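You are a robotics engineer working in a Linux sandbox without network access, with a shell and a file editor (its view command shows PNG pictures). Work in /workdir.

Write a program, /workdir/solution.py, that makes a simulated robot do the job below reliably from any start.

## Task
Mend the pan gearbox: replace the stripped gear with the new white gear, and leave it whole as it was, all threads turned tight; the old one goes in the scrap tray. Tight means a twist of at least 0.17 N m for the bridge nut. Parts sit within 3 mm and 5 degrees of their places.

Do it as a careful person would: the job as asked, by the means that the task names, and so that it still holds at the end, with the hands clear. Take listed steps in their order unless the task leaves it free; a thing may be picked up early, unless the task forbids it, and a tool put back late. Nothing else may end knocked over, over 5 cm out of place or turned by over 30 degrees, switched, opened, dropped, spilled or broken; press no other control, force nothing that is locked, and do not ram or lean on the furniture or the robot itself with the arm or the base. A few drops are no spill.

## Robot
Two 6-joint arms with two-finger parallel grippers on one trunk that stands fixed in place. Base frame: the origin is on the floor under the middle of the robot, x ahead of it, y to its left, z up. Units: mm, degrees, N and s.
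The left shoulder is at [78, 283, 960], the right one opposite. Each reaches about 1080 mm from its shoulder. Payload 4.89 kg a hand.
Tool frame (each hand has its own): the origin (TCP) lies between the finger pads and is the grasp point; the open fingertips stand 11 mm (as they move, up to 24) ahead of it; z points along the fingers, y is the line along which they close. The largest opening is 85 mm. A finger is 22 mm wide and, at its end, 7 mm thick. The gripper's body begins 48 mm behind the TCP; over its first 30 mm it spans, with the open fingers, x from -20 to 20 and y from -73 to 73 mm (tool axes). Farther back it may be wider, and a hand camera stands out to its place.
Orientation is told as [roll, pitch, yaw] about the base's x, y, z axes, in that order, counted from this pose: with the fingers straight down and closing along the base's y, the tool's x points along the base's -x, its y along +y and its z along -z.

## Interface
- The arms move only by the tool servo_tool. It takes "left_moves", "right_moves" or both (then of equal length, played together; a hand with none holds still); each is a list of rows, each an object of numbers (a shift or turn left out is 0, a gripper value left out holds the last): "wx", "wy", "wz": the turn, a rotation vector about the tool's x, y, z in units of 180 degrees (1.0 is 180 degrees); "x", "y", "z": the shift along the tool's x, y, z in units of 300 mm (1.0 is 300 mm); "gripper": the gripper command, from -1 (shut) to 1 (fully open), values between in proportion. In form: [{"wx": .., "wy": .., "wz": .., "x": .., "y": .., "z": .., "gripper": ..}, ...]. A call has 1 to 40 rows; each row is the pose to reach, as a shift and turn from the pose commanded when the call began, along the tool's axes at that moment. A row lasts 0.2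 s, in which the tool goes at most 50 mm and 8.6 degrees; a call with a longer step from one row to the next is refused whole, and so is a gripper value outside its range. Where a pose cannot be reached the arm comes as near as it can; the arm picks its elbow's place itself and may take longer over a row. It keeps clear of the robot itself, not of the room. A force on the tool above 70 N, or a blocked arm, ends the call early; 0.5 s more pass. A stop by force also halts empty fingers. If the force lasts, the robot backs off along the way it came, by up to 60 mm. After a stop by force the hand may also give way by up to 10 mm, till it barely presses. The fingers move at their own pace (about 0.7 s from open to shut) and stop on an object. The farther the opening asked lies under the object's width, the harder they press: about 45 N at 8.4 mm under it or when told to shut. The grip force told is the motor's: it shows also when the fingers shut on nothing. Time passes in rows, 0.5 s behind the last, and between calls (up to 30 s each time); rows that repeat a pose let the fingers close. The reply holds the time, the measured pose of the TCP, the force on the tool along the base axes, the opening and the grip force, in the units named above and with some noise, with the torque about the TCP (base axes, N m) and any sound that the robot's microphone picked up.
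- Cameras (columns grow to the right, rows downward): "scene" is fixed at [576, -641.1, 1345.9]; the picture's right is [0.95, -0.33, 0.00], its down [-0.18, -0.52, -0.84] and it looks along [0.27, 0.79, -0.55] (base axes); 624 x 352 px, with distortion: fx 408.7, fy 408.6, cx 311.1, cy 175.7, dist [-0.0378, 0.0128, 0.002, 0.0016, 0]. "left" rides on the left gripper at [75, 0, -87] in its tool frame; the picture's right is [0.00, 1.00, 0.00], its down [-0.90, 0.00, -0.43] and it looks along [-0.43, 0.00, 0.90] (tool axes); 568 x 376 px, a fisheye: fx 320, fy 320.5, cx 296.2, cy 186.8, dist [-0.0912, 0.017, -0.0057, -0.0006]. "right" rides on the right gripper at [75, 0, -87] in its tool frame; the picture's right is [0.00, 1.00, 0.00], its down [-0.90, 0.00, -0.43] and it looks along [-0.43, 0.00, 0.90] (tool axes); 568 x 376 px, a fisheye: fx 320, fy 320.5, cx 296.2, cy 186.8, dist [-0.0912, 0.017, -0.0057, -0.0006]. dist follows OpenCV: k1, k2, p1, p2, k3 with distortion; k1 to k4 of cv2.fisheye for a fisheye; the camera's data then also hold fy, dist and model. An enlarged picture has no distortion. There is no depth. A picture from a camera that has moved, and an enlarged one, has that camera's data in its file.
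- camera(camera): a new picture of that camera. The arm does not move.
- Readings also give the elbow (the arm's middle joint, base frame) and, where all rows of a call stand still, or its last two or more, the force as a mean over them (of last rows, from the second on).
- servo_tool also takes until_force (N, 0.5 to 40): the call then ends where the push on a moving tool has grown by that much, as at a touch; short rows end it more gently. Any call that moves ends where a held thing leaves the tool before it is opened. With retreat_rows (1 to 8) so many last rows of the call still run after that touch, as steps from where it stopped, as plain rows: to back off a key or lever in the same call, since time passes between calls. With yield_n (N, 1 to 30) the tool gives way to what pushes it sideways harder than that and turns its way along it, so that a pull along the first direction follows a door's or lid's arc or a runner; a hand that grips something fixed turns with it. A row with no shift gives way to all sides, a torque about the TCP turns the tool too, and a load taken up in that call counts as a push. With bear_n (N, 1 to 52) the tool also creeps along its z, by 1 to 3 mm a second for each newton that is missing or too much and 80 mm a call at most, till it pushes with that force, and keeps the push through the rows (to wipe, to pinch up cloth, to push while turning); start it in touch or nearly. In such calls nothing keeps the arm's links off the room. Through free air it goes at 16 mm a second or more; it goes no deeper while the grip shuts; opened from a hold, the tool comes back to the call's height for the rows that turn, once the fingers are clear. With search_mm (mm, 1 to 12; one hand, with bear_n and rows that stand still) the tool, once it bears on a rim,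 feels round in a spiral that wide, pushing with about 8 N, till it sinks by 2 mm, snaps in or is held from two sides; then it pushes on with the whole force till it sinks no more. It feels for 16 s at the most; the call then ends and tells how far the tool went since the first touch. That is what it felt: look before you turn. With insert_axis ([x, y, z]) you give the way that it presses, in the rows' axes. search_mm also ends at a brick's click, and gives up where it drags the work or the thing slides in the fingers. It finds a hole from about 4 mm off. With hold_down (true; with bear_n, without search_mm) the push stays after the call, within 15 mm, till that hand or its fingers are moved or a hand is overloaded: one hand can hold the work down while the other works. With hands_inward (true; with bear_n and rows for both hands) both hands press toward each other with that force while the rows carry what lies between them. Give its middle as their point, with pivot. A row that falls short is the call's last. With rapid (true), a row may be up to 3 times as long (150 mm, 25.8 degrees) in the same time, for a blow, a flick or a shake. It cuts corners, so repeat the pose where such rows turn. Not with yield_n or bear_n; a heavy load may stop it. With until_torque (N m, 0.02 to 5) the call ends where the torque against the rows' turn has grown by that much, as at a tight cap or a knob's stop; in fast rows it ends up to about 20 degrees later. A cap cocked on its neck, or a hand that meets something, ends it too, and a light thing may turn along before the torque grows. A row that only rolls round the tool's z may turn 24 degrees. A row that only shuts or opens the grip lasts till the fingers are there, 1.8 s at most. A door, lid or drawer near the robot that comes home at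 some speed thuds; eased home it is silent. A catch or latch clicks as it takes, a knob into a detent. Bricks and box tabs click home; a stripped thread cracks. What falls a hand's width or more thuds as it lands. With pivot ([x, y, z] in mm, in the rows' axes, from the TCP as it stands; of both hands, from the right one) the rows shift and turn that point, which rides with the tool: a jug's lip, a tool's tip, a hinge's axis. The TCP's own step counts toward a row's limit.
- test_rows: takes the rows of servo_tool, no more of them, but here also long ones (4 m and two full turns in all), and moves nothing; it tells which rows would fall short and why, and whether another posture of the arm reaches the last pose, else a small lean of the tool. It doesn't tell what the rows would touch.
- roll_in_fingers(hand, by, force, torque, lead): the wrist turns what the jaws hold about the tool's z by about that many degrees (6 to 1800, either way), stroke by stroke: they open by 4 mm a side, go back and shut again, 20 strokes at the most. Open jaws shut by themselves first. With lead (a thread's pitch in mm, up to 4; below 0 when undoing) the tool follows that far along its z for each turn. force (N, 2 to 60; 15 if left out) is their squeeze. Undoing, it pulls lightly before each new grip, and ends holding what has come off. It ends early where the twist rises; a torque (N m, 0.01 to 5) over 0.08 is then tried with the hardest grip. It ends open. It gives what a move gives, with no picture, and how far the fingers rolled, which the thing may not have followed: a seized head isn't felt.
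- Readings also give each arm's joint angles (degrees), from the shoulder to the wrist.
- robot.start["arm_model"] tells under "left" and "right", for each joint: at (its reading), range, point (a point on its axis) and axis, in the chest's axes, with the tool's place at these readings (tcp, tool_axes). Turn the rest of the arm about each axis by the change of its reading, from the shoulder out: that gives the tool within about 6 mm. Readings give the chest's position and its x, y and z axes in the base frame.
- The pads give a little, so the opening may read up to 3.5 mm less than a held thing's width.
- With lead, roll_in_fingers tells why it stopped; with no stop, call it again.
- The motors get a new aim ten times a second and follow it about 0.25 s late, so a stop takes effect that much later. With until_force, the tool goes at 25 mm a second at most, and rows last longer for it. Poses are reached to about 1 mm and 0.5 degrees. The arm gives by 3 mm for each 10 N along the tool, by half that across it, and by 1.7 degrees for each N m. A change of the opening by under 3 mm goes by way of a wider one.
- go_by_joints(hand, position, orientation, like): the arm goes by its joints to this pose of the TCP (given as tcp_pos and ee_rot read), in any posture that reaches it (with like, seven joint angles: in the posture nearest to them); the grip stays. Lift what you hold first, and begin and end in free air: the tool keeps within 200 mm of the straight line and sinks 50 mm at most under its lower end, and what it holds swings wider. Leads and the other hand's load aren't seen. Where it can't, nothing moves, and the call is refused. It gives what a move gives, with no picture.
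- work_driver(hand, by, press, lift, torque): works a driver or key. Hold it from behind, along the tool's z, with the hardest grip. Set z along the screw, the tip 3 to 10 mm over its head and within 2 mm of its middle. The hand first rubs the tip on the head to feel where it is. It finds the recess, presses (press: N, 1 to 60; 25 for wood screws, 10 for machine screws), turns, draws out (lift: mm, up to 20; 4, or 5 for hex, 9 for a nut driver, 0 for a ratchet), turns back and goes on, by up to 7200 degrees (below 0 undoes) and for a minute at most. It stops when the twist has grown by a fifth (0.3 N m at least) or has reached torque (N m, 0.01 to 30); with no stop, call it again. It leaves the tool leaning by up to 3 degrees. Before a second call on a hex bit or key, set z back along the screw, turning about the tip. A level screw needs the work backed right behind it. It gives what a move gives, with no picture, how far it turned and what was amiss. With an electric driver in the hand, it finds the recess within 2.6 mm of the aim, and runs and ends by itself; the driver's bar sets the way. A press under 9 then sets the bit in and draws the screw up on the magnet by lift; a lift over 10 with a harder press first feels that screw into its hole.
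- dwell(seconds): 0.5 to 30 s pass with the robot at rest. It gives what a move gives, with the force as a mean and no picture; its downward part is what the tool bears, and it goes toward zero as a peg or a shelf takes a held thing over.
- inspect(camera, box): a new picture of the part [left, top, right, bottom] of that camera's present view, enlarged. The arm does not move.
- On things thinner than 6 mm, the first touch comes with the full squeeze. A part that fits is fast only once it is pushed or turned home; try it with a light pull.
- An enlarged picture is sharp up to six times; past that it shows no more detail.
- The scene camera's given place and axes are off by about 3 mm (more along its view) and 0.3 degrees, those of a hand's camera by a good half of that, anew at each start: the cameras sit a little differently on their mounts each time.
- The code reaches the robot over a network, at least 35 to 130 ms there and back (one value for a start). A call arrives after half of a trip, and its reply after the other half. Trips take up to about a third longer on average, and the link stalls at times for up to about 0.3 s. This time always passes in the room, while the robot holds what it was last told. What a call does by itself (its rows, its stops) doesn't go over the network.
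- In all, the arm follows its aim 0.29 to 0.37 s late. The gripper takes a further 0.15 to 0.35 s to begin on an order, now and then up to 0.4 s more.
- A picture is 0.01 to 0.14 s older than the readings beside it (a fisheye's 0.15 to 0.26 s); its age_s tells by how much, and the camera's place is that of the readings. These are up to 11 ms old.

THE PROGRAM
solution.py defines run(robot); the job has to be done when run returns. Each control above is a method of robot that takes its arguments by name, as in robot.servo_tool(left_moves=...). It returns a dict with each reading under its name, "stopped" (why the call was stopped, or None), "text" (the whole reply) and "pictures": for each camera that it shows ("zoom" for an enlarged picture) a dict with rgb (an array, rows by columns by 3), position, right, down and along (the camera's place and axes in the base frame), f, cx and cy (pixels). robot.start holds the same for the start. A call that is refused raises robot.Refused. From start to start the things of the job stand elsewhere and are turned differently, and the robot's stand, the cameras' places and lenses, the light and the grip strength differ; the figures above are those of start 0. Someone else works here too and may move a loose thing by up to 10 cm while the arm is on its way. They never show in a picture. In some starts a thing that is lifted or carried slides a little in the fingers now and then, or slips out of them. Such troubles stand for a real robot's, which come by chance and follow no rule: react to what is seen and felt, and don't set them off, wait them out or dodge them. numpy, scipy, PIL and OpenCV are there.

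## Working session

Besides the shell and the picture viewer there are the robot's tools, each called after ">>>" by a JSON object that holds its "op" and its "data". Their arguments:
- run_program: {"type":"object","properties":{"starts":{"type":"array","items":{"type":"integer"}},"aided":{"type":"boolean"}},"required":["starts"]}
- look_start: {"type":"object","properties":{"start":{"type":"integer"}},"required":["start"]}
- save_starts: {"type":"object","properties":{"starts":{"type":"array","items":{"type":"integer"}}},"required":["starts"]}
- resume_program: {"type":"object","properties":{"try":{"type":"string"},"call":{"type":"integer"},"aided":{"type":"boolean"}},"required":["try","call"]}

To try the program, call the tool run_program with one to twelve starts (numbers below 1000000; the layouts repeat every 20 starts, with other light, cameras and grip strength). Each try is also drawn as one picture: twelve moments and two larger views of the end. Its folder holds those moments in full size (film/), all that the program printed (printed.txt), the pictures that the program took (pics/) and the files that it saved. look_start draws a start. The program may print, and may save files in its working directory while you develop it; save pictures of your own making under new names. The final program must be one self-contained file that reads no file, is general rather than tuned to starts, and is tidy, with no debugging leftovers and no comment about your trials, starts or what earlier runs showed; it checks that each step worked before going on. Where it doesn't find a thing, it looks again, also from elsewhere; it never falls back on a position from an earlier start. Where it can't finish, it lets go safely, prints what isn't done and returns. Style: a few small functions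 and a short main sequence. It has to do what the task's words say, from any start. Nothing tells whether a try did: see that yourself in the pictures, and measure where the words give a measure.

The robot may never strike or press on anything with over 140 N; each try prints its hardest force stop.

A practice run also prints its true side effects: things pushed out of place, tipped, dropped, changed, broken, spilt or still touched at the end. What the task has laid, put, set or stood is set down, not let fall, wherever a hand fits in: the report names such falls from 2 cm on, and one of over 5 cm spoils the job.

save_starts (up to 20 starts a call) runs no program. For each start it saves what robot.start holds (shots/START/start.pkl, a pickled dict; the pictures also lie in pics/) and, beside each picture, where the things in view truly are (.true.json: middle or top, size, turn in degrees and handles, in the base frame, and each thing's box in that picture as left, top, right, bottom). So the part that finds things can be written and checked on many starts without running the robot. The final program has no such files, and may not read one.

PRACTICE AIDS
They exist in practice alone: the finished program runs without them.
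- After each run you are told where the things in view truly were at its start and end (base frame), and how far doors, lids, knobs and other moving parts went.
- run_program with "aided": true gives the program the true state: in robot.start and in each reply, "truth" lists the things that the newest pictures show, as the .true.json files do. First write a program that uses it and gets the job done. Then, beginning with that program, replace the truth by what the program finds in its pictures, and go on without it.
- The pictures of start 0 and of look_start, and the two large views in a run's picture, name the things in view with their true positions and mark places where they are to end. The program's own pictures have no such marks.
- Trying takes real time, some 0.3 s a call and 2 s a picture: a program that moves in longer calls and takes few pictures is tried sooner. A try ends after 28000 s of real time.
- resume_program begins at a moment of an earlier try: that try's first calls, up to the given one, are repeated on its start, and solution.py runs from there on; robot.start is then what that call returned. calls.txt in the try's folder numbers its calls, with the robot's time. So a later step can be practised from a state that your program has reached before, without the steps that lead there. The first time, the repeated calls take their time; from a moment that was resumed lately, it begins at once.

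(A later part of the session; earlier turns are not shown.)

```bash
cd /workdir; ls; ls dev runs; wc -l dev/main.py; sed -n 1,330p dev/main.py
```

```text
dev
pics
runs
shots
solution.py
start0
dev:
aided1.py
aided2.py
aided2_log.py
d8.pkl
data.py
lib0.py
main.py
mock.py
mont.py
vis0.py
vis1.py

runs:
002_start3
003_start3
004_start17
005_start17
006_start0
006_start11
006_start12
006_start13
006_start14
006_start2
006_start4
006_start6
007_start15
007_start17
007_start18
007_start6
008_start0
008_start11
008_start12
008_start14
008_start26
008_start31
008_start34
008_start6
009_start11
870 dev/main.py
"""Mend the pan gearbox: take it apart, swap the stripped gear for the white one and build it up again.

Units are mm, degrees, N and N m. A tool pose is x, y, z, roll, pitch, yaw. A thing's pose is the x, y, z of
the middle of its foot, its tilt (the x and y of a level rotation vector) and its yaw.
"""
from dataclasses import dataclass, replace
from itertools import product

import cv2
import numpy as np
from scipy import ndimage
from scipy.spatial.transform import Rotation

MAT, BOARD, TRAY_FLOOR, DECK = 740.0, 749.0, 753.0, 804.0
TRAVEL = 892.0  # a part pinched at this height passes over the gearbox
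PINCH = 6.0  # the pinch point lies this far behind the fingertips
THREAD = 6.3  # turns of a bridge nut, at 1 mm each
TIGHT = 0.19
UP = np.array([0.0, 0.0, 1.0])
TABLE = np.stack(np.meshgrid(np.arange(580, 1141, 2.0), np.arange(-560, 561, 2.0), BOARD, indexing="ij"), -1)[:, :, 0]
RANDOM = np.random.default_rng(0)


class Mishap(Exception):
    """A step went wrong and can be tried again."""


class Stuck(Exception):
    """The job cannot go on."""


# ---------------------------------------------------------------- geometry

def norm(vectors):
    return np.linalg.norm(vectors, axis=-1)


def wrap(angle, period=360):
    return (angle + period / 2) % period - period / 2


def heading(yaw):
    yaw = np.radians(yaw)
    return np.stack([np.cos(yaw), np.sin(yaw), 0 * yaw], -1)


def bearing(vectors):
    return np.degrees(np.arctan2(vectors[..., 1], vectors[..., 0]))


def around(count, phase=0.0):
    return heading((np.arange(count) + phase) * 360 / count)


def raised(pose, by):
    return pose + by * np.eye(len(pose))[2]


def upright(point, level, yaw):
    return np.r_[point[:2], level, 0, 0, yaw]


def tool_axes(angles):
    return Rotation.from_euler("xyz", angles, degrees=True).as_matrix() * [-1, 1, -1]


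def thing_axes(pose):
    tilt, yaw = (Rotation.from_rotvec(pose[..., 3:] * mask, degrees=True) for mask in (1 - UP, UP))
    return (tilt * yaw).as_matrix()


def pinch_offset(opening):
    """The pinch point in the tool frame: the fingers swing forward as they close."""
    return UP * (57 * np.sqrt(1 - (opening / 114 - 0.078) ** 2) - 33 - PINCH)


def hand_hull(opening):
    """Points on the outside of the fingers, the body and the camera, in tool axes from the pinch point."""
    y = opening / 2
    corners = [(5, y, 6), (5, y + 7, 6), (11, y + 8, 0), (11, y + 14, -12), (13, y + 26, -32), (20, y + 42, -60),
               (40, 42, -85), (50, 50, -150)]
    return np.array([(a * i, b * j, c) for a, b, c in corners for i in (-1, 0, 1) for j in (-1, 1)]
                    + list(product((60, 80, 100), (-22, 0, 22), (-88,))), float)


# ---------------------------------------------------------------- the things
# A shape is a table of edge samples: point, direction, the way it faces, and the range of the cosine between
# that way and the line of sight in which it shows.

ALWAYS, FACE, CREASE, CONTOUR = (-2, 2), (0.15, 2), (-0.5, 2), (-0.09, 0.09)


def edges(points, along, facing, seen):
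    return np.c_[np.hstack(np.broadcast_arrays(points, along, facing)), np.tile(seen, (len(points), 1))]


def line(start, end, count):
    way = np.subtract(end, start)
    return edges(np.linspace(start, end, count), way / norm(way), UP, ALWAYS)


def oblong(x, y, z, count, corner):
    return np.vstack([np.r_[line((corner - x, s * y, z), (x - corner, s * y, z), count),
                            line((s * x, corner - y, z), (s * x, y - corner, z), count // 2)] for s in (-1, 1)])


def rings(radius, z, count, side=1, places=(0,)):
    out = around(count)
    return np.vstack([edges(at + radius * out + z * UP, np.cross(UP, out), side * UP, FACE) for at in places])


def holes(radius, low, high, count, places=(0,)):
    return np.r_[rings(radius, low, count, -1, places), rings(radius, high, count, 1, places)]


def ribs(radius, heights, count, seen=FACE):
    return np.vstack([edges(radius * around(count) + z * UP, UP, around(count), seen) for z in heights])


def drum(radius, low, high):
    out = around(24)
    return np.vstack([edges(radius * out + z * UP, np.cross(UP, out), (out + side * UP) / 2 ** 0.5, CREASE)
                      for z, side in ((low, -1), (high, 1))]
                     + [ribs(radius, np.linspace(low, high, 4)[1:3], 36, CONTOUR)])


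def cog(radius, low, high, teeth):
    flanks = around(2 * teeth, 0.5)
    return np.vstack([edges(radius * flanks + z * UP, flanks, side * UP, FACE) for z, side in ((low, -1), (high, 1))]
                     + [ribs(radius, [(low + high) / 2], teeth)])


FINGERS = np.vstack([line((x0, s * y0, z0), (x1, s * y1, z1), 12) for s in (-1, 1) for x0, y0, z0, x1, y1, z1 in (
    (-10, 42.5, -20, -10, 42.5, 3), (-4, 42.5, 10.5, 6, 42.5, 10.5), (10, 43.5, 9, 10, 48.5, 9), (12, 50, -24, 12, 50, 5))])


@dataclass(eq=False)
class Thing:
    name: str
    outline: np.ndarray  # its shape from afar
    detail: np.ndarray  # its shape from close by
    clarity: float  # how well that shape fits a picture of it
    skin: np.ndarray  # points that show its colour
    colour: tuple  # logs of red / green, blue / green and green
    solids: list  # rounded blocks: x, half length, half width, rounding, top
    period: float  # it looks the same after this turn
    seat: tuple = None  # a part's place: along the gearbox, its height, the height where it comes free
    grip: tuple = None  # width and fingertip height, when upright
    body: tuple = None  # width and middle height of its widest piece
    pose: np.ndarray = None
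    seated: bool = False

    @property
    def tilted(self):
        return norm(self.pose[3:5]) > 3

    @property
    def size(self):
        return self.solids[0][1] + self.solids[0][3]

    def gap(self, points):
        """How far each point keeps from the thing; a little above it is as good as far beside it."""
        x, y, z = np.moveaxis((points - self.pose[:3]) @ thing_axes(self.pose), -1, 0)
        return np.min([np.maximum(np.hypot((abs(x - at) - a).clip(0), (abs(y) - b).clip(0)) - r, 8 * (z - top))
                       for at, a, b, r, top in self.solids], 0)


def round_part(name, radius, low, high, top, detail, clarity, colour, period, seat, grip):
    return Thing(name, drum(radius, low, high), detail, clarity, 0.8 * radius * around(16, 0.5) + high * UP, colour,
                 [(0, 0, 0, radius, high), (0, 0, 0, min(radius, 9), top)], period, seat, grip,
                 (2 * radius, (low + high) / 2))


def make_parts():
    """The white gear, then the parts of the gearbox in the order in which they go on."""
    wheel = np.r_[cog(25.2, 0, 8.2, 42), holes(2.9, 0, 8.2, 8, 16.4 * around(6))]
    gear = np.r_[wheel, cog(8.4, 8.2, 18, 14), holes(2.8, 0, 18, 12)]
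    output = np.r_[wheel, rings(8.9, 15, 16), rings(3.4, 29, 10), ribs(3.9, (18, 22, 26), 36, CONTOUR)]
    collar = np.r_[drum(6.35, 0, 14.5), holes(3, 0, 14.5, 16)]
    nut = np.r_[rings(12.1, 14, 36), rings(12.1, 4, 36, -1), ribs(12.3, (6.5, 11.5), 24), holes(3.2, 0, 14, 16)]
    hub = np.r_[drum(17, 7.5, 16), holes(1.2, 7.5, 16, 6, 12 * around(8))]
    bar = oblong(96.8, 14.9, 5, 20, 8)
    bores = [holes(r, 0, 5, 8, [u * heading(0)]) for u, r in ((-85, 3.4), (-36.2, 3.2), (-2.6, 3.1), (31, 5), (85, 3.4))]
    white = round_part("white gear", 25.2, 0, 8, 18, gear, 0.55, (0.04, -0.08, 5.2), 60, (-36.2, 806, 843), (17, 9))
    nut = round_part("bridge nut", 12.3, 4, 14, 14, nut, 0.7, (0.26, -0.96, 4.7), 15, (-85, 844, 851), (25, 2))
    return [white,
            replace(white, name="stripped gear", colour=(0.23, -0.54, 4.7)),
            round_part("spacer collar", 6.35, 0, 14.5, 14.5, collar, 0.95, (-0.27, 0.42, 4.1), 15,
                       (-36.2, 824, 843), (12.5, 1.5)),
            replace(white, name="black gear", clarity=0.4, colour=(0.04, -0.08, 3.8), seat=(-2.6, 815, 843)),
            round_part("output gear", 25.2, 0, 8, 29, output, 0.5, (0.04, -0.08, 4.9), 60, (31, 824, 842), (8, 16)),
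            Thing("bridge", bar, np.vstack([bar, *bores]), 0.9, np.array(list(product(range(-90, 91, 20), (-9, 9), [5]))),
                  (0.03, -0.04, 4.15), [(0, 82, 0, 15, 5)], 360, (0, 839, 853), (30, -5), (30, 2.5)),
            nut,
            replace(nut, seat=(85, 844, 851)),
            round_part("turntable hub", 17, 7.5, 16, 16, hub, 1.05, (0.88, -0.14, 4.0), 45, (31, 845, 853), (34, 2))]


def make_frame():
    base, deck = oblong(105, 54.3, 8, 16, 4), oblong(96.8, 33, 55, 24, 2)
    screws = rings(2.75, 55.5, 6, 1, np.array(list(product((-88, 88), (-25, 25), [0]))))
    solids = [(0, 97, 47, 8, 8), (0, 89, 25, 8, 55), (-85, 0, 0, 6, 102), (85, 0, 0, 6, 102), (-2.6, 33.6, 0, 3, 94)]
    return Thing("gearbox", np.r_[base, deck], np.r_[base, deck, screws], 0.55, None, None, solids, 180)


def make_tray():
    rim = oblong(54, 41.5, 20, 24, 10)
    return Thing("scrap tray", rim, rim, 0.8, None, None, [(0, 47, 35, 8, 20)], 180)


# ---------------------------------------------------------------- seeing

def project(picture, points):
    """The pixels at which points show, in a fisheye picture or an enlarged one."""
    axes = np.c_[picture["right"], picture["down"], picture["along"]].astype(np.float32)
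    x, y, z = np.moveaxis(np.float32(points - picture["position"]) @ axes, -1, 0)
    if "dist" in picture:
        radius = np.hypot(x, y) + 1e-6
        angle = np.arctan2(radius, z)
        z = radius / angle / np.polyval(np.float32([*picture["dist"][::-1], 1]), angle * angle)
    return np.float32(np.stack([picture["cx"] + picture["f"] * x / z,
                                picture["cy"] + picture.get("fy", picture["f"]) * y / z], -1))


def edge_field(picture, pixel, blur):
    """Edge directions as doubled-angle vectors, weighed against the contrast round about."""
    tone = np.log(np.float32(picture["rgb"]) + 20)
    tone = cv2.GaussianBlur(2.5 * tone - 1.5 * tone.mean(-1, keepdims=True), (0, 0), max(0.7, 0.2 / pixel))
    gx, gy = (cv2.Scharr(tone, -1, *way, scale=1 / 32 / min(pixel, 0.4)) for way in ((1, 0), (0, 1)))
    field = np.dstack([(gx * gx - gy * gy).sum(-1), (2 * gx * gy).sum(-1)])
    energy = norm(field)
    field /= np.sqrt(energy * (cv2.GaussianBlur(energy, (0, 0), max(1.5 / pixel, 4)) + 0.08 ** 2) + 1e-12)[..., None]
    return cv2.GaussianBlur(field, (0, 0), blur / pixel)


def rate(thing, shape, poses, picture, field):
    """How well the thing, at each of the poses, fits the picture: about 1 where it is, about 0 elsewhere."""
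    axes, middles = np.float32(thing_axes(poses)).transpose(0, 2, 1), np.float32(poses[:, None, :3])
    points, along, facing = (np.float32(shape[:, i:i + 3]) @ axes for i in (0, 3, 6))
    points += middles
    sight = np.float32(picture["position"]) - points
    cosine = np.einsum("ijk,ijk->ij", sight, facing) / np.sqrt(np.einsum("ijk,ijk->ij", sight, sight))
    seen = (shape[:, 9] < cosine) & (cosine < shape[:, 10])
    pixels = project(picture, points)
    u, v = np.moveaxis(project(picture, points + along) - pixels, -1, 0)
    a, b = np.moveaxis(cv2.remap(field, pixels, None, cv2.INTER_LINEAR), -1, 0)
    score = (seen * (a * (v * v - u * u) - b * 2 * u * v) / (u * u + v * v + 1e-6)).sum(1) / (seen.sum(1) + 5)
    if thing.colour:
        rgb = cv2.remap(picture["rgb"], project(picture, thing.skin @ axes + middles), None, cv2.INTER_LINEAR)
        red, green, blue = np.moveaxis(np.log(rgb + 8.0), -1, 0)
        off = norm((np.dstack([red - green, blue - green, green]) - thing.colour) / (0.25, 0.3, 1.0))
        score *= (1 / (1 + off ** 4)).mean(1)
    return score / thing.clarity


def fit(thing, shape, pictures, poses, spread, blurs=(1.6, 0.8, 0.4)):
    """Climb from many poses at once, from blurred edges to sharp ones; give the best pose and its score."""
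    def judge(trials):
        return np.concatenate([np.mean([rate(thing, shape, batch, *view) for view in views], 0)
                               for batch in np.array_split(trials, len(trials) // 500 + 1)])

    for blur in blurs:
        views = [(p, edge_field(p, np.median(norm(poses[:, :3] - p["position"])) / p["f"], blur)) for p in pictures]
        scores = judge(poses)
        for step in blur * np.array([1, 0.8, 0.6, 0.4, 0.2]):
            poses = poses[np.argsort(-scores)[:np.clip(len(poses) * 2 // 3, 4, 500)]]
            trials = poses[:, None] + RANDOM.normal(size=(len(poses), max(8, 240 // len(poses)), 6)) * spread * step
            trials[:, 0] = poses
            scores = judge(trials.reshape(-1, 6)).reshape(len(poses), -1)
            poses, scores = trials[range(len(poses)), scores.argmax(1)], scores.max(1)
    return poses[scores.argmax()], scores.max()


def refit(thing, pictures, pose):
    """Fit the thing near a pose, keeping its height and tilt."""
    turn = min(thing.period / 2, 30) if thing.size < 30 else 4
    seeds = pose + RANDOM.uniform(-1, 1, (120, 6)) * [5, 5, 0, 0, 0, turn]
    return fit(thing, thing.detail, pictures, np.r_[[pose] * 4, seeds], [1, 1, 0, 0, 0, 60 / thing.size])


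def tumbled(poses, thing):
    """The poses, with every second one tilted at random."""
    most = 1 if thing.name in ("bridge", "spacer collar") else 2  # these two look the same upside down
    count = len(poses[1::2])
    tilt = np.degrees(np.arccos(1 - most * RANDOM.random(count) ** 1.5))
    poses[1::2, 3:5] = tilt[:, None] * heading(RANDOM.uniform(0, 360, count))[:, :2]
    return poses


def bare_board(picture):
    """Where on TABLE the picture shows plain, empty board."""
    plan = cv2.remap(picture["rgb"], project(picture, TABLE), None, cv2.INTER_LINEAR)
    tone = np.log(cv2.GaussianBlur(np.float32(plan), (0, 0), 1) + 10)
    plain = np.hypot(*np.gradient(tone, axis=(0, 1))).max(-1) < 0.02
    patches, count = ndimage.label(ndimage.binary_opening(plain, iterations=2))
    return patches == 1 + np.argmax(ndimage.sum(plan[..., 2] ** 3.0, patches, range(1, count + 1)))


# ---------------------------------------------------------------- an arm

class Arm:
    def __init__(self, robot, side):
        self.robot, self.side, self.reply = robot, side, robot.start
        self.sign = 1 if side == "left" else -1
        self.aim = self.pose  # the pose that the motors were last given
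        self.offset = pinch_offset(85)  # from the TCP to the pinch point of the part in hand
        self.holding, self.parked, self.heard = False, False, ""
        self.lens = dict(robot.start["pictures"][side], position=np.array([75.0, 0, -87]), right=(0, 1, 0),
                         down=(-0.903, 0, -0.43), along=(-0.43, 0, 0.903))  # the camera, in the tool frame

    def read(self, name):
        return np.array(self.reply[f"{self.side}_{name}"])

    @property
    def pose(self):
        return np.r_[self.read("tcp_pos"), self.read("ee_rot")]

    @property
    def pinch(self):
        return self.pose[:3] + tool_axes(self.pose[3:]) @ self.offset

    def at(self, point, angles):
        """The tool pose that puts the pinch point at a point."""
        return np.r_[point - tool_axes(angles) @ self.offset, angles]

    def reaches(self, points, angles, spare=5):
        """Whether the arm can bring the pinch point there, with the wrist within its turn."""
        fingers = tool_axes(angles)[..., 2]
        wrist = points - 259 * fingers - (60, 420 * self.sign, 960)
        way = bearing(wrist) + self.sign * np.degrees(np.arcsin(134 / norm(wrist[..., :2]).clip(134)))
```

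```bash
cd /workdir; sed -n 330,800p dev/main.py
```

```text
        way = bearing(wrist) + self.sign * np.degrees(np.arcsin(134 / norm(wrist[..., :2]).clip(134)))
        link = np.cross(fingers, heading(way + 90))
        wrist = wrist - 100 * link / norm(link)[..., None]
        yaw = np.asarray(angles)[..., 2]
        return (np.hypot((wrist * heading(way)).sum(-1), wrist[..., 2]) < 817 - spare) & (abs(yaw - way) < 162) & (abs(yaw) < 172)

    def lean_needed(self, points):
        """How far the hand has to lean out to work at the points."""
        above = points * (1 - UP) + TRAVEL * UP
        outward = bearing(above.reshape(-1, 3).mean(0) - (60, 420 * self.sign, 0))
        return np.min([np.where(self.reaches(above, (0, -lean, outward), 8 + lean), lean, 99) for lean in (0, 15, 30)], 0)

    def play(self, steps, **options):
        """Run rows of (tool pose, opening or None); tell whether they ran to their end."""
        axes, rows = tool_axes(self.aim[3:]), []
        for pose, opening in steps:
            turn = Rotation.from_matrix(axes.T @ tool_axes(pose[3:])).as_rotvec() / np.pi
            row = dict(zip(("x", "y", "z", "wx", "wy", "wz"), np.r_[(pose - self.aim)[:3] @ axes / 300, turn].round(7).tolist()))
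            rows.append(row if opening is None else dict(row, gripper=float(min(opening, 85)) / 42.5 - 1))
        self.reply = self.robot.servo_tool(**{f"{self.side}_moves": rows}, **options)
        self.heard += "".join(line for line in self.reply["text"].splitlines() if line.startswith("heard"))
        path = np.array([self.aim] + [pose for pose, _ in steps])
        if "bear_n" in options:
            self.aim = self.pose
        elif self.reply["stopped"]:
            path = np.concatenate(np.linspace(path[:-1], path[1:], 100))
            self.aim = path[norm(path - self.pose).argmin()]
        else:
            self.aim = path[-1]
        if self.holding and self.read("opening") < 2.5:
            self.holding = False
            raise Mishap("it is not in the fingers")
        return not self.reply["stopped"]

    def glide(self, goal, opening=None, step=45, rest=0, **options):
        """Go straight toward a pose; tell whether nothing stopped the hand."""
        way = goal - self.aim
        count = int(max(norm(way[:3]) / step, abs(way[3:]).sum() / 8.4)) + 1
        if count + rest > 40:
            return self.glide(goal - way / 2, opening, step, **options) and self.glide(goal, opening, step, rest, **options)
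        return self.play([(self.aim + way * min(i / count, 1), opening) for i in range(1, count + rest + 1)], **options)

    def move(self, goal, opening=None, rest=0):
        if not (self.glide(goal, opening, rest=rest) or "left the tool" in self.reply["text"] and self.glide(goal, opening, rest=rest)):
            raise Mishap("the arm was stopped on its way")

    def feel(self, goal, step=2.5, force=4):
        """Creep toward a pose; tell whether the hand met something."""
        return not self.glide(goal, step=step, until_force=force)

    def settle(self, goal, within=0.6):
        """Work off what the hand is off from a pose that it has been sent to."""
        for _ in range(6):
            miss = self.pose - goal
            if max(norm(miss[:2]), 0.7 * abs(miss[2]), 1.5 * abs(miss[3:]).max()) < within:
                return
            self.aim = goal + 0.6 * miss.clip(-8, 8)
            self.move(goal, rest=1)

    def rise(self):
        if self.pinch[2] < TRAVEL - 4:
            self.move(raised(self.aim, TRAVEL - self.pinch[2]))

    def shut(self):
        self.holding = True
        self.play([(self.aim, 0)])

    def open(self, opening):
        self.holding = False
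        self.play([(self.aim, opening)]) or self.play([(self.aim, opening)])

    def park(self):
        if not self.parked:
            self.rise()
            self.move(np.array([460.0, 380 * self.sign, 1000, 0, 0, 0]))
            self.parked = True

    def look(self, point=None, half=0):
        """A whole picture, or one enlarged to so many mm each way round a point."""
        axes = tool_axes(self.pose[3:])
        if point is None:
            picture = self.robot.camera(camera=self.side)["pictures"][self.side]
        else:
            point = (point - self.pose[:3]) @ axes
            size = np.array(self.lens["rgb"].shape[1::-1])
            half = np.clip(self.lens["f"] * half / norm(point - self.lens["position"]), size[0] / 12, size[1] / 2)
            middle = np.clip(project(self.lens, point), half, size - half)
            box = np.r_[middle - half, middle + half].round().astype(int).tolist()
            picture = self.robot.inspect(camera=self.side, box=box)["pictures"]["zoom"]
        return dict(picture, position=self.pose[:3] + axes @ self.lens["position"])

    def calibrate(self, picture):
        """Find how the camera sits on its mount from where it sees the open fingers."""
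        fingers = Thing("fingers", FINGERS, FINGERS, 1, None, None, [], 360)
        seeds = RANDOM.normal(size=(200, 6)) * [2, 2, 2, 0, 0, 0]
        pose, score = fit(fingers, FINGERS, [self.lens, dict(self.lens, rgb=picture["rgb"])], seeds, [1, 1, 1, 0, 0, 0])
        if score < 0.6:
            raise Stuck(f"the {self.side} camera does not show its fingers")
        self.lens["position"] = self.lens["position"] - pose[:3]


# ---------------------------------------------------------------- the bench: what lies where

class Bench:
    def __init__(self, robot):
        self.arms = [Arm(robot, "left"), Arm(robot, "right")]
        self.frame, self.tray, self.parts = make_frame(), make_tray(), make_parts()
        self.room = None

    def use(self, arm):
        self.arms[arm is self.arms[0]].park()
        self.arm, arm.parked = arm, False
        arm.rise()

    def others(self, thing):
        return [t for t in (self.frame, self.tray, *self.parts) if t is not thing and t.pose is not None]

    def seat(self, part):
        return upright(self.frame.pose[:3] + part.seat[0] * heading(self.frame.pose[5]), part.seat[1], self.frame.pose[5])

    def shift_frame(self, by):
        self.frame.pose = self.frame.pose + by
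        for part in self.parts:
            if part.seated:
                part.pose = self.seat(part)

    def survey(self):
        """Look the table over with both hands: the free board, the gearbox, the tray and the white gear."""
        pictures = []
        for arm in self.arms:
            arm.move(np.array([700.0, 200 * arm.sign, 1100, 0, -10, 0]), 85, rest=3)
            arm.calibrate(arm.look())
            pictures.append(arm.look())
        self.room = 2 * ndimage.distance_transform_edt(bare_board(pictures[0]) | bare_board(pictures[1])) + 4
        middle = TABLE[self.room > 4].mean(0)
        white, *built, hub = self.parts
        self.search(hub, middle, pictures)
        self.frame.pose = self.frame_under(hub, pictures)
        for part in (*built, hub):
            part.seated = True
        self.shift_frame(0)
        self.search(self.tray, middle, pictures)
        self.search(white, middle, pictures)

    def frame_under(self, hub, pictures):
        poses = np.array([upright(hub.pose[:3] - hub.seat[0] * heading(yaw), BOARD, yaw) for yaw in range(-180, 180)])
        return fit(self.frame, self.frame.outline, pictures, poses, [0.3, 0.3, 0, 0, 0, 0.3], (3, 1))[0]

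    def view(self, point, height, back, aside):
        """Bring a hand's camera over a point, as near as an arm gets."""
        for short, arm in product(range(back, 600, 30), sorted(self.arms, key=lambda arm: arm is not self.arm)):
            place = np.r_[point[0] - short, np.clip(point[1] + aside, -380, 380), height]
            if arm.reaches(place, (0, -10, 0)) and (arm is self.arm or short > back + 60 and not self.arm.holding):
                self.use(arm)
                return arm.move(arm.at(place, (0, -10, 0)), None if arm.holding else 85, rest=3)

    def candidate(self, thing, pictures, near, tried):
        """The likeliest pose of a thing in whole pictures, away from known things and places already tried."""
        poses = np.zeros((40000, 6))
        poses[:, :3] = RANDOM.choice(TABLE[ndimage.distance_transform_edt(self.room <= 4) < 60], len(poses))
        poses[20000:, :2] = RANDOM.normal(near[:2], 70, (20000, 2))
        poses[:, 5] = RANDOM.uniform(-180, 180, len(poses))
        if self.frame.pose is None:
            poses[:, 2] = thing.seat[1]
        elif thing.seat:
            over = self.frame.gap(poses[:, :3] + 50 * UP) < 5
            poses[over, 2] = RANDOM.uniform(DECK, 846, over.sum())
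            tumbled(poses, thing)[1::2, 2] += thing.body[0] / 2 * np.sin(np.radians(norm(poses[1::2, 3:5])))
        taken = tried + [t.pose for t in self.others(thing) if t.seat and (t.name == thing.name or not t.seated)]
        for pose in taken:
            poses = poses[norm(poses[:, :2] - pose[:2]) > 18]
        spread = [1, 1, 0, 0, 0, 60 / thing.size] + np.array([0, 0, 0.3, 1.5, 1.5, 0]) * bool(thing.seat)
        return fit(thing, thing.outline, pictures, poses, spread, (3, 1.5, 0.8))[0]

    def examine(self, thing, guess):
        """Look at a likely place from two sides; give the pose that fits there and its score."""
        pictures = []
        for aside in (-55, 55):
            self.view(guess, 930 + thing.size, -30, aside)
            pictures.append(self.arm.look(guess[:3] + 8 * UP, thing.size + 45))
        if not thing.seat:
            return refit(thing, pictures, guess)
        poses = upright(guess, guess[2], guess[5]) + RANDOM.normal(size=(6000, 6)) * [7, 7, 10, 0, 0, 6]
        poses[:, 5] += 180 * RANDOM.integers(2, size=6000) if thing.period > 60 else RANDOM.uniform(0, 360, 6000)
        tumbled(poses, thing)[::4, 3:5] = guess[3:5]
        pose, score = fit(thing, thing.detail, pictures, poses, np.r_[1, 1, 1, [50 / thing.size] * 3], (3, 1.6, 0.8, 0.4))
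        level = min((MAT, BOARD, TRAY_FLOOR, DECK, thing.seat[1]), key=lambda z: abs(z - pose[2]))
        flat, flat_score = refit(thing, pictures, upright(pose, level, pose[5]))
        return (flat, flat_score) if flat_score > 0.9 * score else (pose, score)

    def search(self, thing, near, pictures=None):
        """Find a thing anywhere on the table, first round a point, then from other viewpoints."""
        tried = []
        for aside in (0, 160, -160, 320, -320):
            if aside or not pictures:
                self.view(near, 1060, 60, aside)
                pictures = [self.arm.look()]
            for _ in range(2):
                tried.append(self.candidate(thing, pictures, near, tried[-3:]))
                pose, score = self.examine(thing, tried[-1])
                if score > 0.6 and all(norm(t.pose[:3] - pose[:3]) > 8 for t in self.others(thing) if t.seat):
                    thing.pose = pose
                    return
        raise Stuck(f"the {thing.name} is nowhere to be seen")

    def confirm(self, part):
        """Measure a part from where the hand is; it has to be about where it was thought to be."""
        pose, score = refit(part, [self.arm.look(part.pose[:3] + 8 * UP, part.size + 22)], part.pose)
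        if score < 0.65 or norm(pose[:2] - part.pose[:2]) > 9:
            raise Mishap("it is not where it was")
        part.pose = pose

    def stayed(self, thing):
        """Whether the gearbox or the tray still stands where it stood; if not, find it again."""
        before = thing.pose
        pose, score = refit(thing, [self.arm.look()], before)
        if score > 0.5 and norm(pose[:2] - before[:2]) < (4 if thing is self.frame else 10):
            return True
        self.search(thing, before)
        shift, thing.pose = thing.pose - before, before
        shift[5] = wrap(shift[5], 180)
        if norm(shift) > 3:
            thing.pose = before + shift
            self.shift_frame(0)
        return norm(shift) <= 3

    def sits(self, part):
        """Whether a part, as last measured, is at its place in the gearbox."""
        off = part.pose - self.seat(part)
        return norm(off[:3]) < 2.5 and not part.tilted and (part.period < 360 or abs(wrap(off[5])) < 3)

    def learn_frame(self, part):
        """A seated part, seen from close by, tells the gearbox's place better than its outline does."""
        pose, off = part.pose, (part.pose - self.seat(part))[:3]
        turn = np.degrees(off @ heading(self.frame.pose[5] + 90) * part.seat[0] / 85 ** 2)
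        self.shift_frame(upright(off, 0, turn) / 2)
        part.pose = pose

    def free_spot(self, part, bound_for):
        """A clear place on the board for a part, easy to reach from where it is and for where it goes next."""
        bridge, others = self.parts[5], self.others(part)
        if bridge.seated and part is not bridge:
            others.append(replace(bridge, pose=self.free_spot(bridge, bridge.pose)))
        room = np.min([self.room] + [thing.gap(TABLE) for thing in others], 0)
        spots = TABLE[::3, ::3].reshape(-1, 3)
        cost = 0.04 * norm(spots - part.pose[:3]) + (45 - self.frame.gap(spots)).clip(0) / 3
        for end in (part.pose, bound_for):
            cost += np.min([np.maximum(arm.lean_needed(spots), arm.lean_needed(end[:3])) for arm in self.arms], 0) ** 2 / 15
        choices = []
        for yaw in range(-90, 90, 15) if part is bridge else [0]:
            probes = spots[:, None] + np.linspace(-1, 1, 11)[:, None] * part.solids[0][1] * heading(yaw) - TABLE[0, 0]
            margin = ndimage.map_coordinates(room, probes.T[:2] / 2, order=0).min(0) - part.body[0] / 2
            total = cost + (22 - margin).clip(0) ** 2 / 8 + 1000 * (margin < 2)
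            choices.append((total.min(), yaw, total.argmin()))
        _, yaw, best = min(choices)
        return upright(spots[best], BOARD, yaw)


# ---------------------------------------------------------------- choosing how to hold a part

def hold_of(part):
    """The width that the fingers close on and the pinch point's height on the part's axis."""
    return part.body if part.tilted else (part.grip[0], part.grip[1] + PINCH)


def pinch_point(part, pose):
    return pose[:3] + thing_axes(pose)[:, 2] * hold_of(part)[1]


def stances(bench, arm, part, pose, yaw):
    """Tool angles for holding a part at a pose, with what each costs in lean, crowding and reach."""
    rolls = (0, -25, 25) if part.tilted and part.period == 360 else [0]
    angles = np.array(list(product(rolls, range(-45, 61, 15), wrap(yaw + np.arange(0, 360, 15)))), float)
    axes, point = tool_axes(angles), pinch_point(part, pose)
    hull = point + hand_hull(hold_of(part)[0] + 12) @ axes.transpose(0, 2, 1)
    gap = np.min([thing.gap(hull).min(1) for thing in bench.others(part)], 0)
    cost = 0.02 * norm(angles[:, :2]) ** 2 + abs(angles[:, 2]) / 60 + 4 * (6 - gap).clip(0, 14)
    spare = 5 + abs(angles[:, 1]) * (part.name == "bridge nut")
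    fine = arm.reaches(np.r_[point[:2], TRAVEL], angles, spare) & (axes[:, 0, 2] > -0.3) & (hull[:, 24:, 2].min(1) > BOARD)
    return angles, np.where(fine, cost, np.inf)


def plan(bench, part, goal, period, whim):
    """The cheapest way to take a part to a pose in one go: cost, arm, tool angles at the pick and at the goal."""
    own, choices = thing_axes(part.pose), []
    square = own[:, 0 if part.period == 360 else 2]  # the fingers have to close square to this
    yaw = bearing(square) if part.tilted else part.pose[5]
    for arm in bench.arms:
        picks, pick_cost = stances(bench, arm, part, part.pose, yaw)
        puts, put_cost = stances(bench, arm, part, goal, goal[5])
        pick_cost += whim * RANDOM.random(len(picks)) + np.where(abs(tool_axes(picks)[:, :, 1] @ square) < 0.1, 0, np.inf)
        tilt = np.degrees(np.arccos(((own[:, 2] @ tool_axes(picks)) @ (UP @ tool_axes(puts)).T).clip(-1, 1)))
        cost = pick_cost[:, None] + put_cost + 0.1 * tilt ** 2 + 3 * (arm is not bench.arm)
        cost[abs(wrap((picks[:, 2:] - yaw) - (puts[:, 2] - goal[5]), period)) > 1] = np.inf
        if goal[2] > DECK or not part.tilted:
            cost[tilt > 3] = np.inf
        pick, put = np.unravel_index(cost.argmin(), cost.shape)
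        choices.append((cost.min(), arm, picks[pick], puts[put]))
    return min(choices, key=lambda choice: choice[0])


def route(bench, part, target, whim):
    """Where a part goes next, and how: to its target if one hand can do that well, else to a spot on the board."""
    end = upright(target.pose, TRAY_FLOOR, 0) if target is bench.tray else bench.seat(part)
    if target is bench.tray or target and not part.tilted:
        cost, arm, pick, put = plan(bench, part, end, 15 if target is bench.tray else part.period, whim)
        most = 30 if target is bench.tray else max(15, min(each.lean_needed(end[:3]) for each in bench.arms))
        if cost < np.inf and abs(put[1]) <= most:
            return end, arm, pick, put
    spot = bench.free_spot(part, end)
    cost, arm, pick, put = plan(bench, part, spot, 180 if part.period == 360 else 15, whim)
    if cost == np.inf:
        raise Stuck(f"the {part.name} is out of reach")
    spot[5] = part.pose[5] + put[2] - pick[2]
    return spot, arm, pick, put


# ---------------------------------------------------------------- the nuts

def swing(arm):
    """The lowest and the highest yaw to which the hand can turn about the upright through its pinch point."""
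    yaws = np.arange(-170.0, 171, 5)
    runs = ndimage.label(arm.reaches(arm.pinch + 8 * UP, np.c_[0 * yaws, 0 * yaws + arm.aim[4], yaws], 3))[0]
    return yaws[runs == runs[runs > 0][abs(yaws[runs > 0] - arm.aim[5]).argmin()]][[0, -1]]


def spin(arm, yaw, lead=1, **options):
    """Turn about the upright through the pinch point, climbing by the lead for each turn."""
    point, lean, start = arm.aim[:3] + tool_axes(arm.aim[3:]) @ arm.offset, arm.aim[4], arm.aim[5]
    yaws = np.linspace(start, yaw, int(abs(yaw - start) / (8.3 if lean else 23.5)) + 2)[1:]
    return arm.play([(arm.at(point + UP * lead * (y - start) / 360, (0, lean, y)), None) for y in yaws[:40]], **options)


def regrip(arm, nut, yaw):
    """Let go of a nut, turn the hand and take hold again, centred on the nut."""
    arm.open(nut.grip[0] + 10)
    spin(arm, yaw, 0)
    arm.settle(arm.at(pinch_point(nut, nut.pose), arm.aim[3:]), 1.1)
    arm.shut()


def on_thread(arm):
    """Try the nut in hand with a light pull."""
    start = arm.aim
    caught = arm.feel(raised(start, 5), 1)
    if caught:
        arm.move(start)
    return caught


def unscrew(arm, nut):
    low, high = swing(arm)
    start = nut.pose[2]
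    while nut.pose[2] < nut.seat[1] + THREAD - 0.7 or on_thread(arm):
        if nut.pose[2] > start + THREAD + 3:
            raise Mishap("it does not come off")
        regrip(arm, nut, low)
        spin(arm, high)
        nut.pose = raised(nut.pose, (high - low) / 360)


def is_tight(arm):
    """Turn on by single degrees and read the twist that the nut bears."""
    twists = []
    for _ in range(4):
        spin(arm, arm.aim[5] - 1.2)
        twists.append(arm.read("torque")[2])
    return np.mean(twists[1:]) > TIGHT


def screw_on(arm, nut, goal):
    low, high = swing(arm)
    for _ in range(3):
        spin(arm, high, 0)
        goal = arm.at(pinch_point(nut, nut.pose), arm.aim[3:])
        meet(arm, nut, goal)
        arm.move(raised(arm.aim, -1.2))
        spin(arm, low)
        if on_thread(arm):
            break
    else:
        raise Mishap("the thread does not take")
    left = THREAD - (high - low) / 360
    while left > -3:
        nut.pose = upright(nut.pose, nut.seat[1] + max(left, 0), nut.pose[5])
        regrip(arm, nut, high)
        stiff = not spin(arm, low + 5, until_torque=0.2)
        left -= (high - arm.aim[5]) / 360
        if (stiff or left < 0) and is_tight(arm):
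            nut.pose[2] = nut.seat[1]
            return
    raise Mishap("it does not come tight")


# ---------------------------------------------------------------- handling a part

def pick_up(bench, part, angles):
    arm, width = bench.arm, hold_of(part)[0]
    arm.offset = pinch_offset(width)
    point = pinch_point(part, part.pose)
    clear = min(45 if part.tilted else 30, TRAVEL - point[2])
    arm.move(arm.at(np.r_[point[:2], TRAVEL], angles), width + 14)
    arm.move(arm.at(point + clear * UP, angles), rest=3)
    bench.confirm(part)
    if part.seated:
        bench.learn_frame(part)
    goal = arm.at(pinch_point(part, part.pose), angles)
    arm.move(raised(goal, clear - 8), rest=1)
    arm.settle(raised(goal, clear - 8), 1)
    if arm.feel(goal, 4, 5):
        arm.move(raised(arm.aim, 1.5))
    else:
        arm.settle(goal)
    part.seated = False
    arm.shut()
    if not part.tilted and abs(arm.read("opening") - width) > 4:
        arm.open(width + 14)
        raise Mishap("the fingers closed on something else")
    arm.offset = (pinch_point(part, part.pose) - arm.pose[:3]) @ tool_axes(arm.pose[3:]) * [1, 0, 1]
    if part.name == "bridge nut" and not part.tilted and norm((part.pose - bench.seat(part))[:2]) < 4:
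        unscrew(arm, part)
    if part.pose[2] > DECK - 10 and arm.feel(raised(arm.aim, max(part.seat[2] + 3 - part.pose[2], 3)), 5, 20):
        arm.move(raised(arm.aim, -3))
        arm.open(width + 14)
        raise Mishap("it is caught")
    arm.rise()


def set_down(arm, goal, clear):
    """Lower what the hand holds until it touches."""
    arm.move(raised(goal, clear))
    if not arm.feel(raised(goal, -14)):
        raise Mishap("there is nothing to set it on")


def meet(arm, part, goal):
    """Line the part in hand up just over its pin and lower it until it touches."""
    above = raised(goal, part.seat[2] - part.seat[1] + 2.5)
    if arm.feel(above, 3):
        above[2] = arm.pose[2] + 3
        arm.move(above)
    arm.settle(above)
    arm.feel(raised(goal, -4))


def push_on(arm, part, goal):
    """Slide the part in hand down its pin; the hub has to snap on."""
    arm.heard = ""
    meet(arm, part, goal)
    for force in (10, 16):
        height = arm.pose[2] - goal[2]
        if "snap" in arm.heard or height < 1.2 and part.name != "turntable hub":
            return
        arm.play([(arm.aim, None)] * 3, bear_n=force, search_mm=3, insert_axis=(-UP @ tool_axes(arm.aim[3:])).tolist())
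    if "snap" not in arm.heard and (part.name == "turntable hub" or arm.pose[2] - goal[2] > part.seat[2] - part.seat[1] - 4):
        raise Mishap("it does not go on")


def carry(bench, part, target, whim):
    """Take a part one step toward its target and see that it lies there."""
    pose, arm, pick, put = route(bench, part, target, whim)
    bench.use(arm)
    pick_up(bench, part, pick)
    point, tilted = pinch_point(part, pose), part.tilted
    opening = hold_of(part)[0] + (25 if tilted else 12)
    above = arm.at(np.r_[point[:2], TRAVEL], put)
    arm.move(above, rest=2 * (pose[2] > BOARD))
    if pose[2] > BOARD:
        if not bench.stayed(target):
            raise Mishap(f"the {target.name} has been moved")
```

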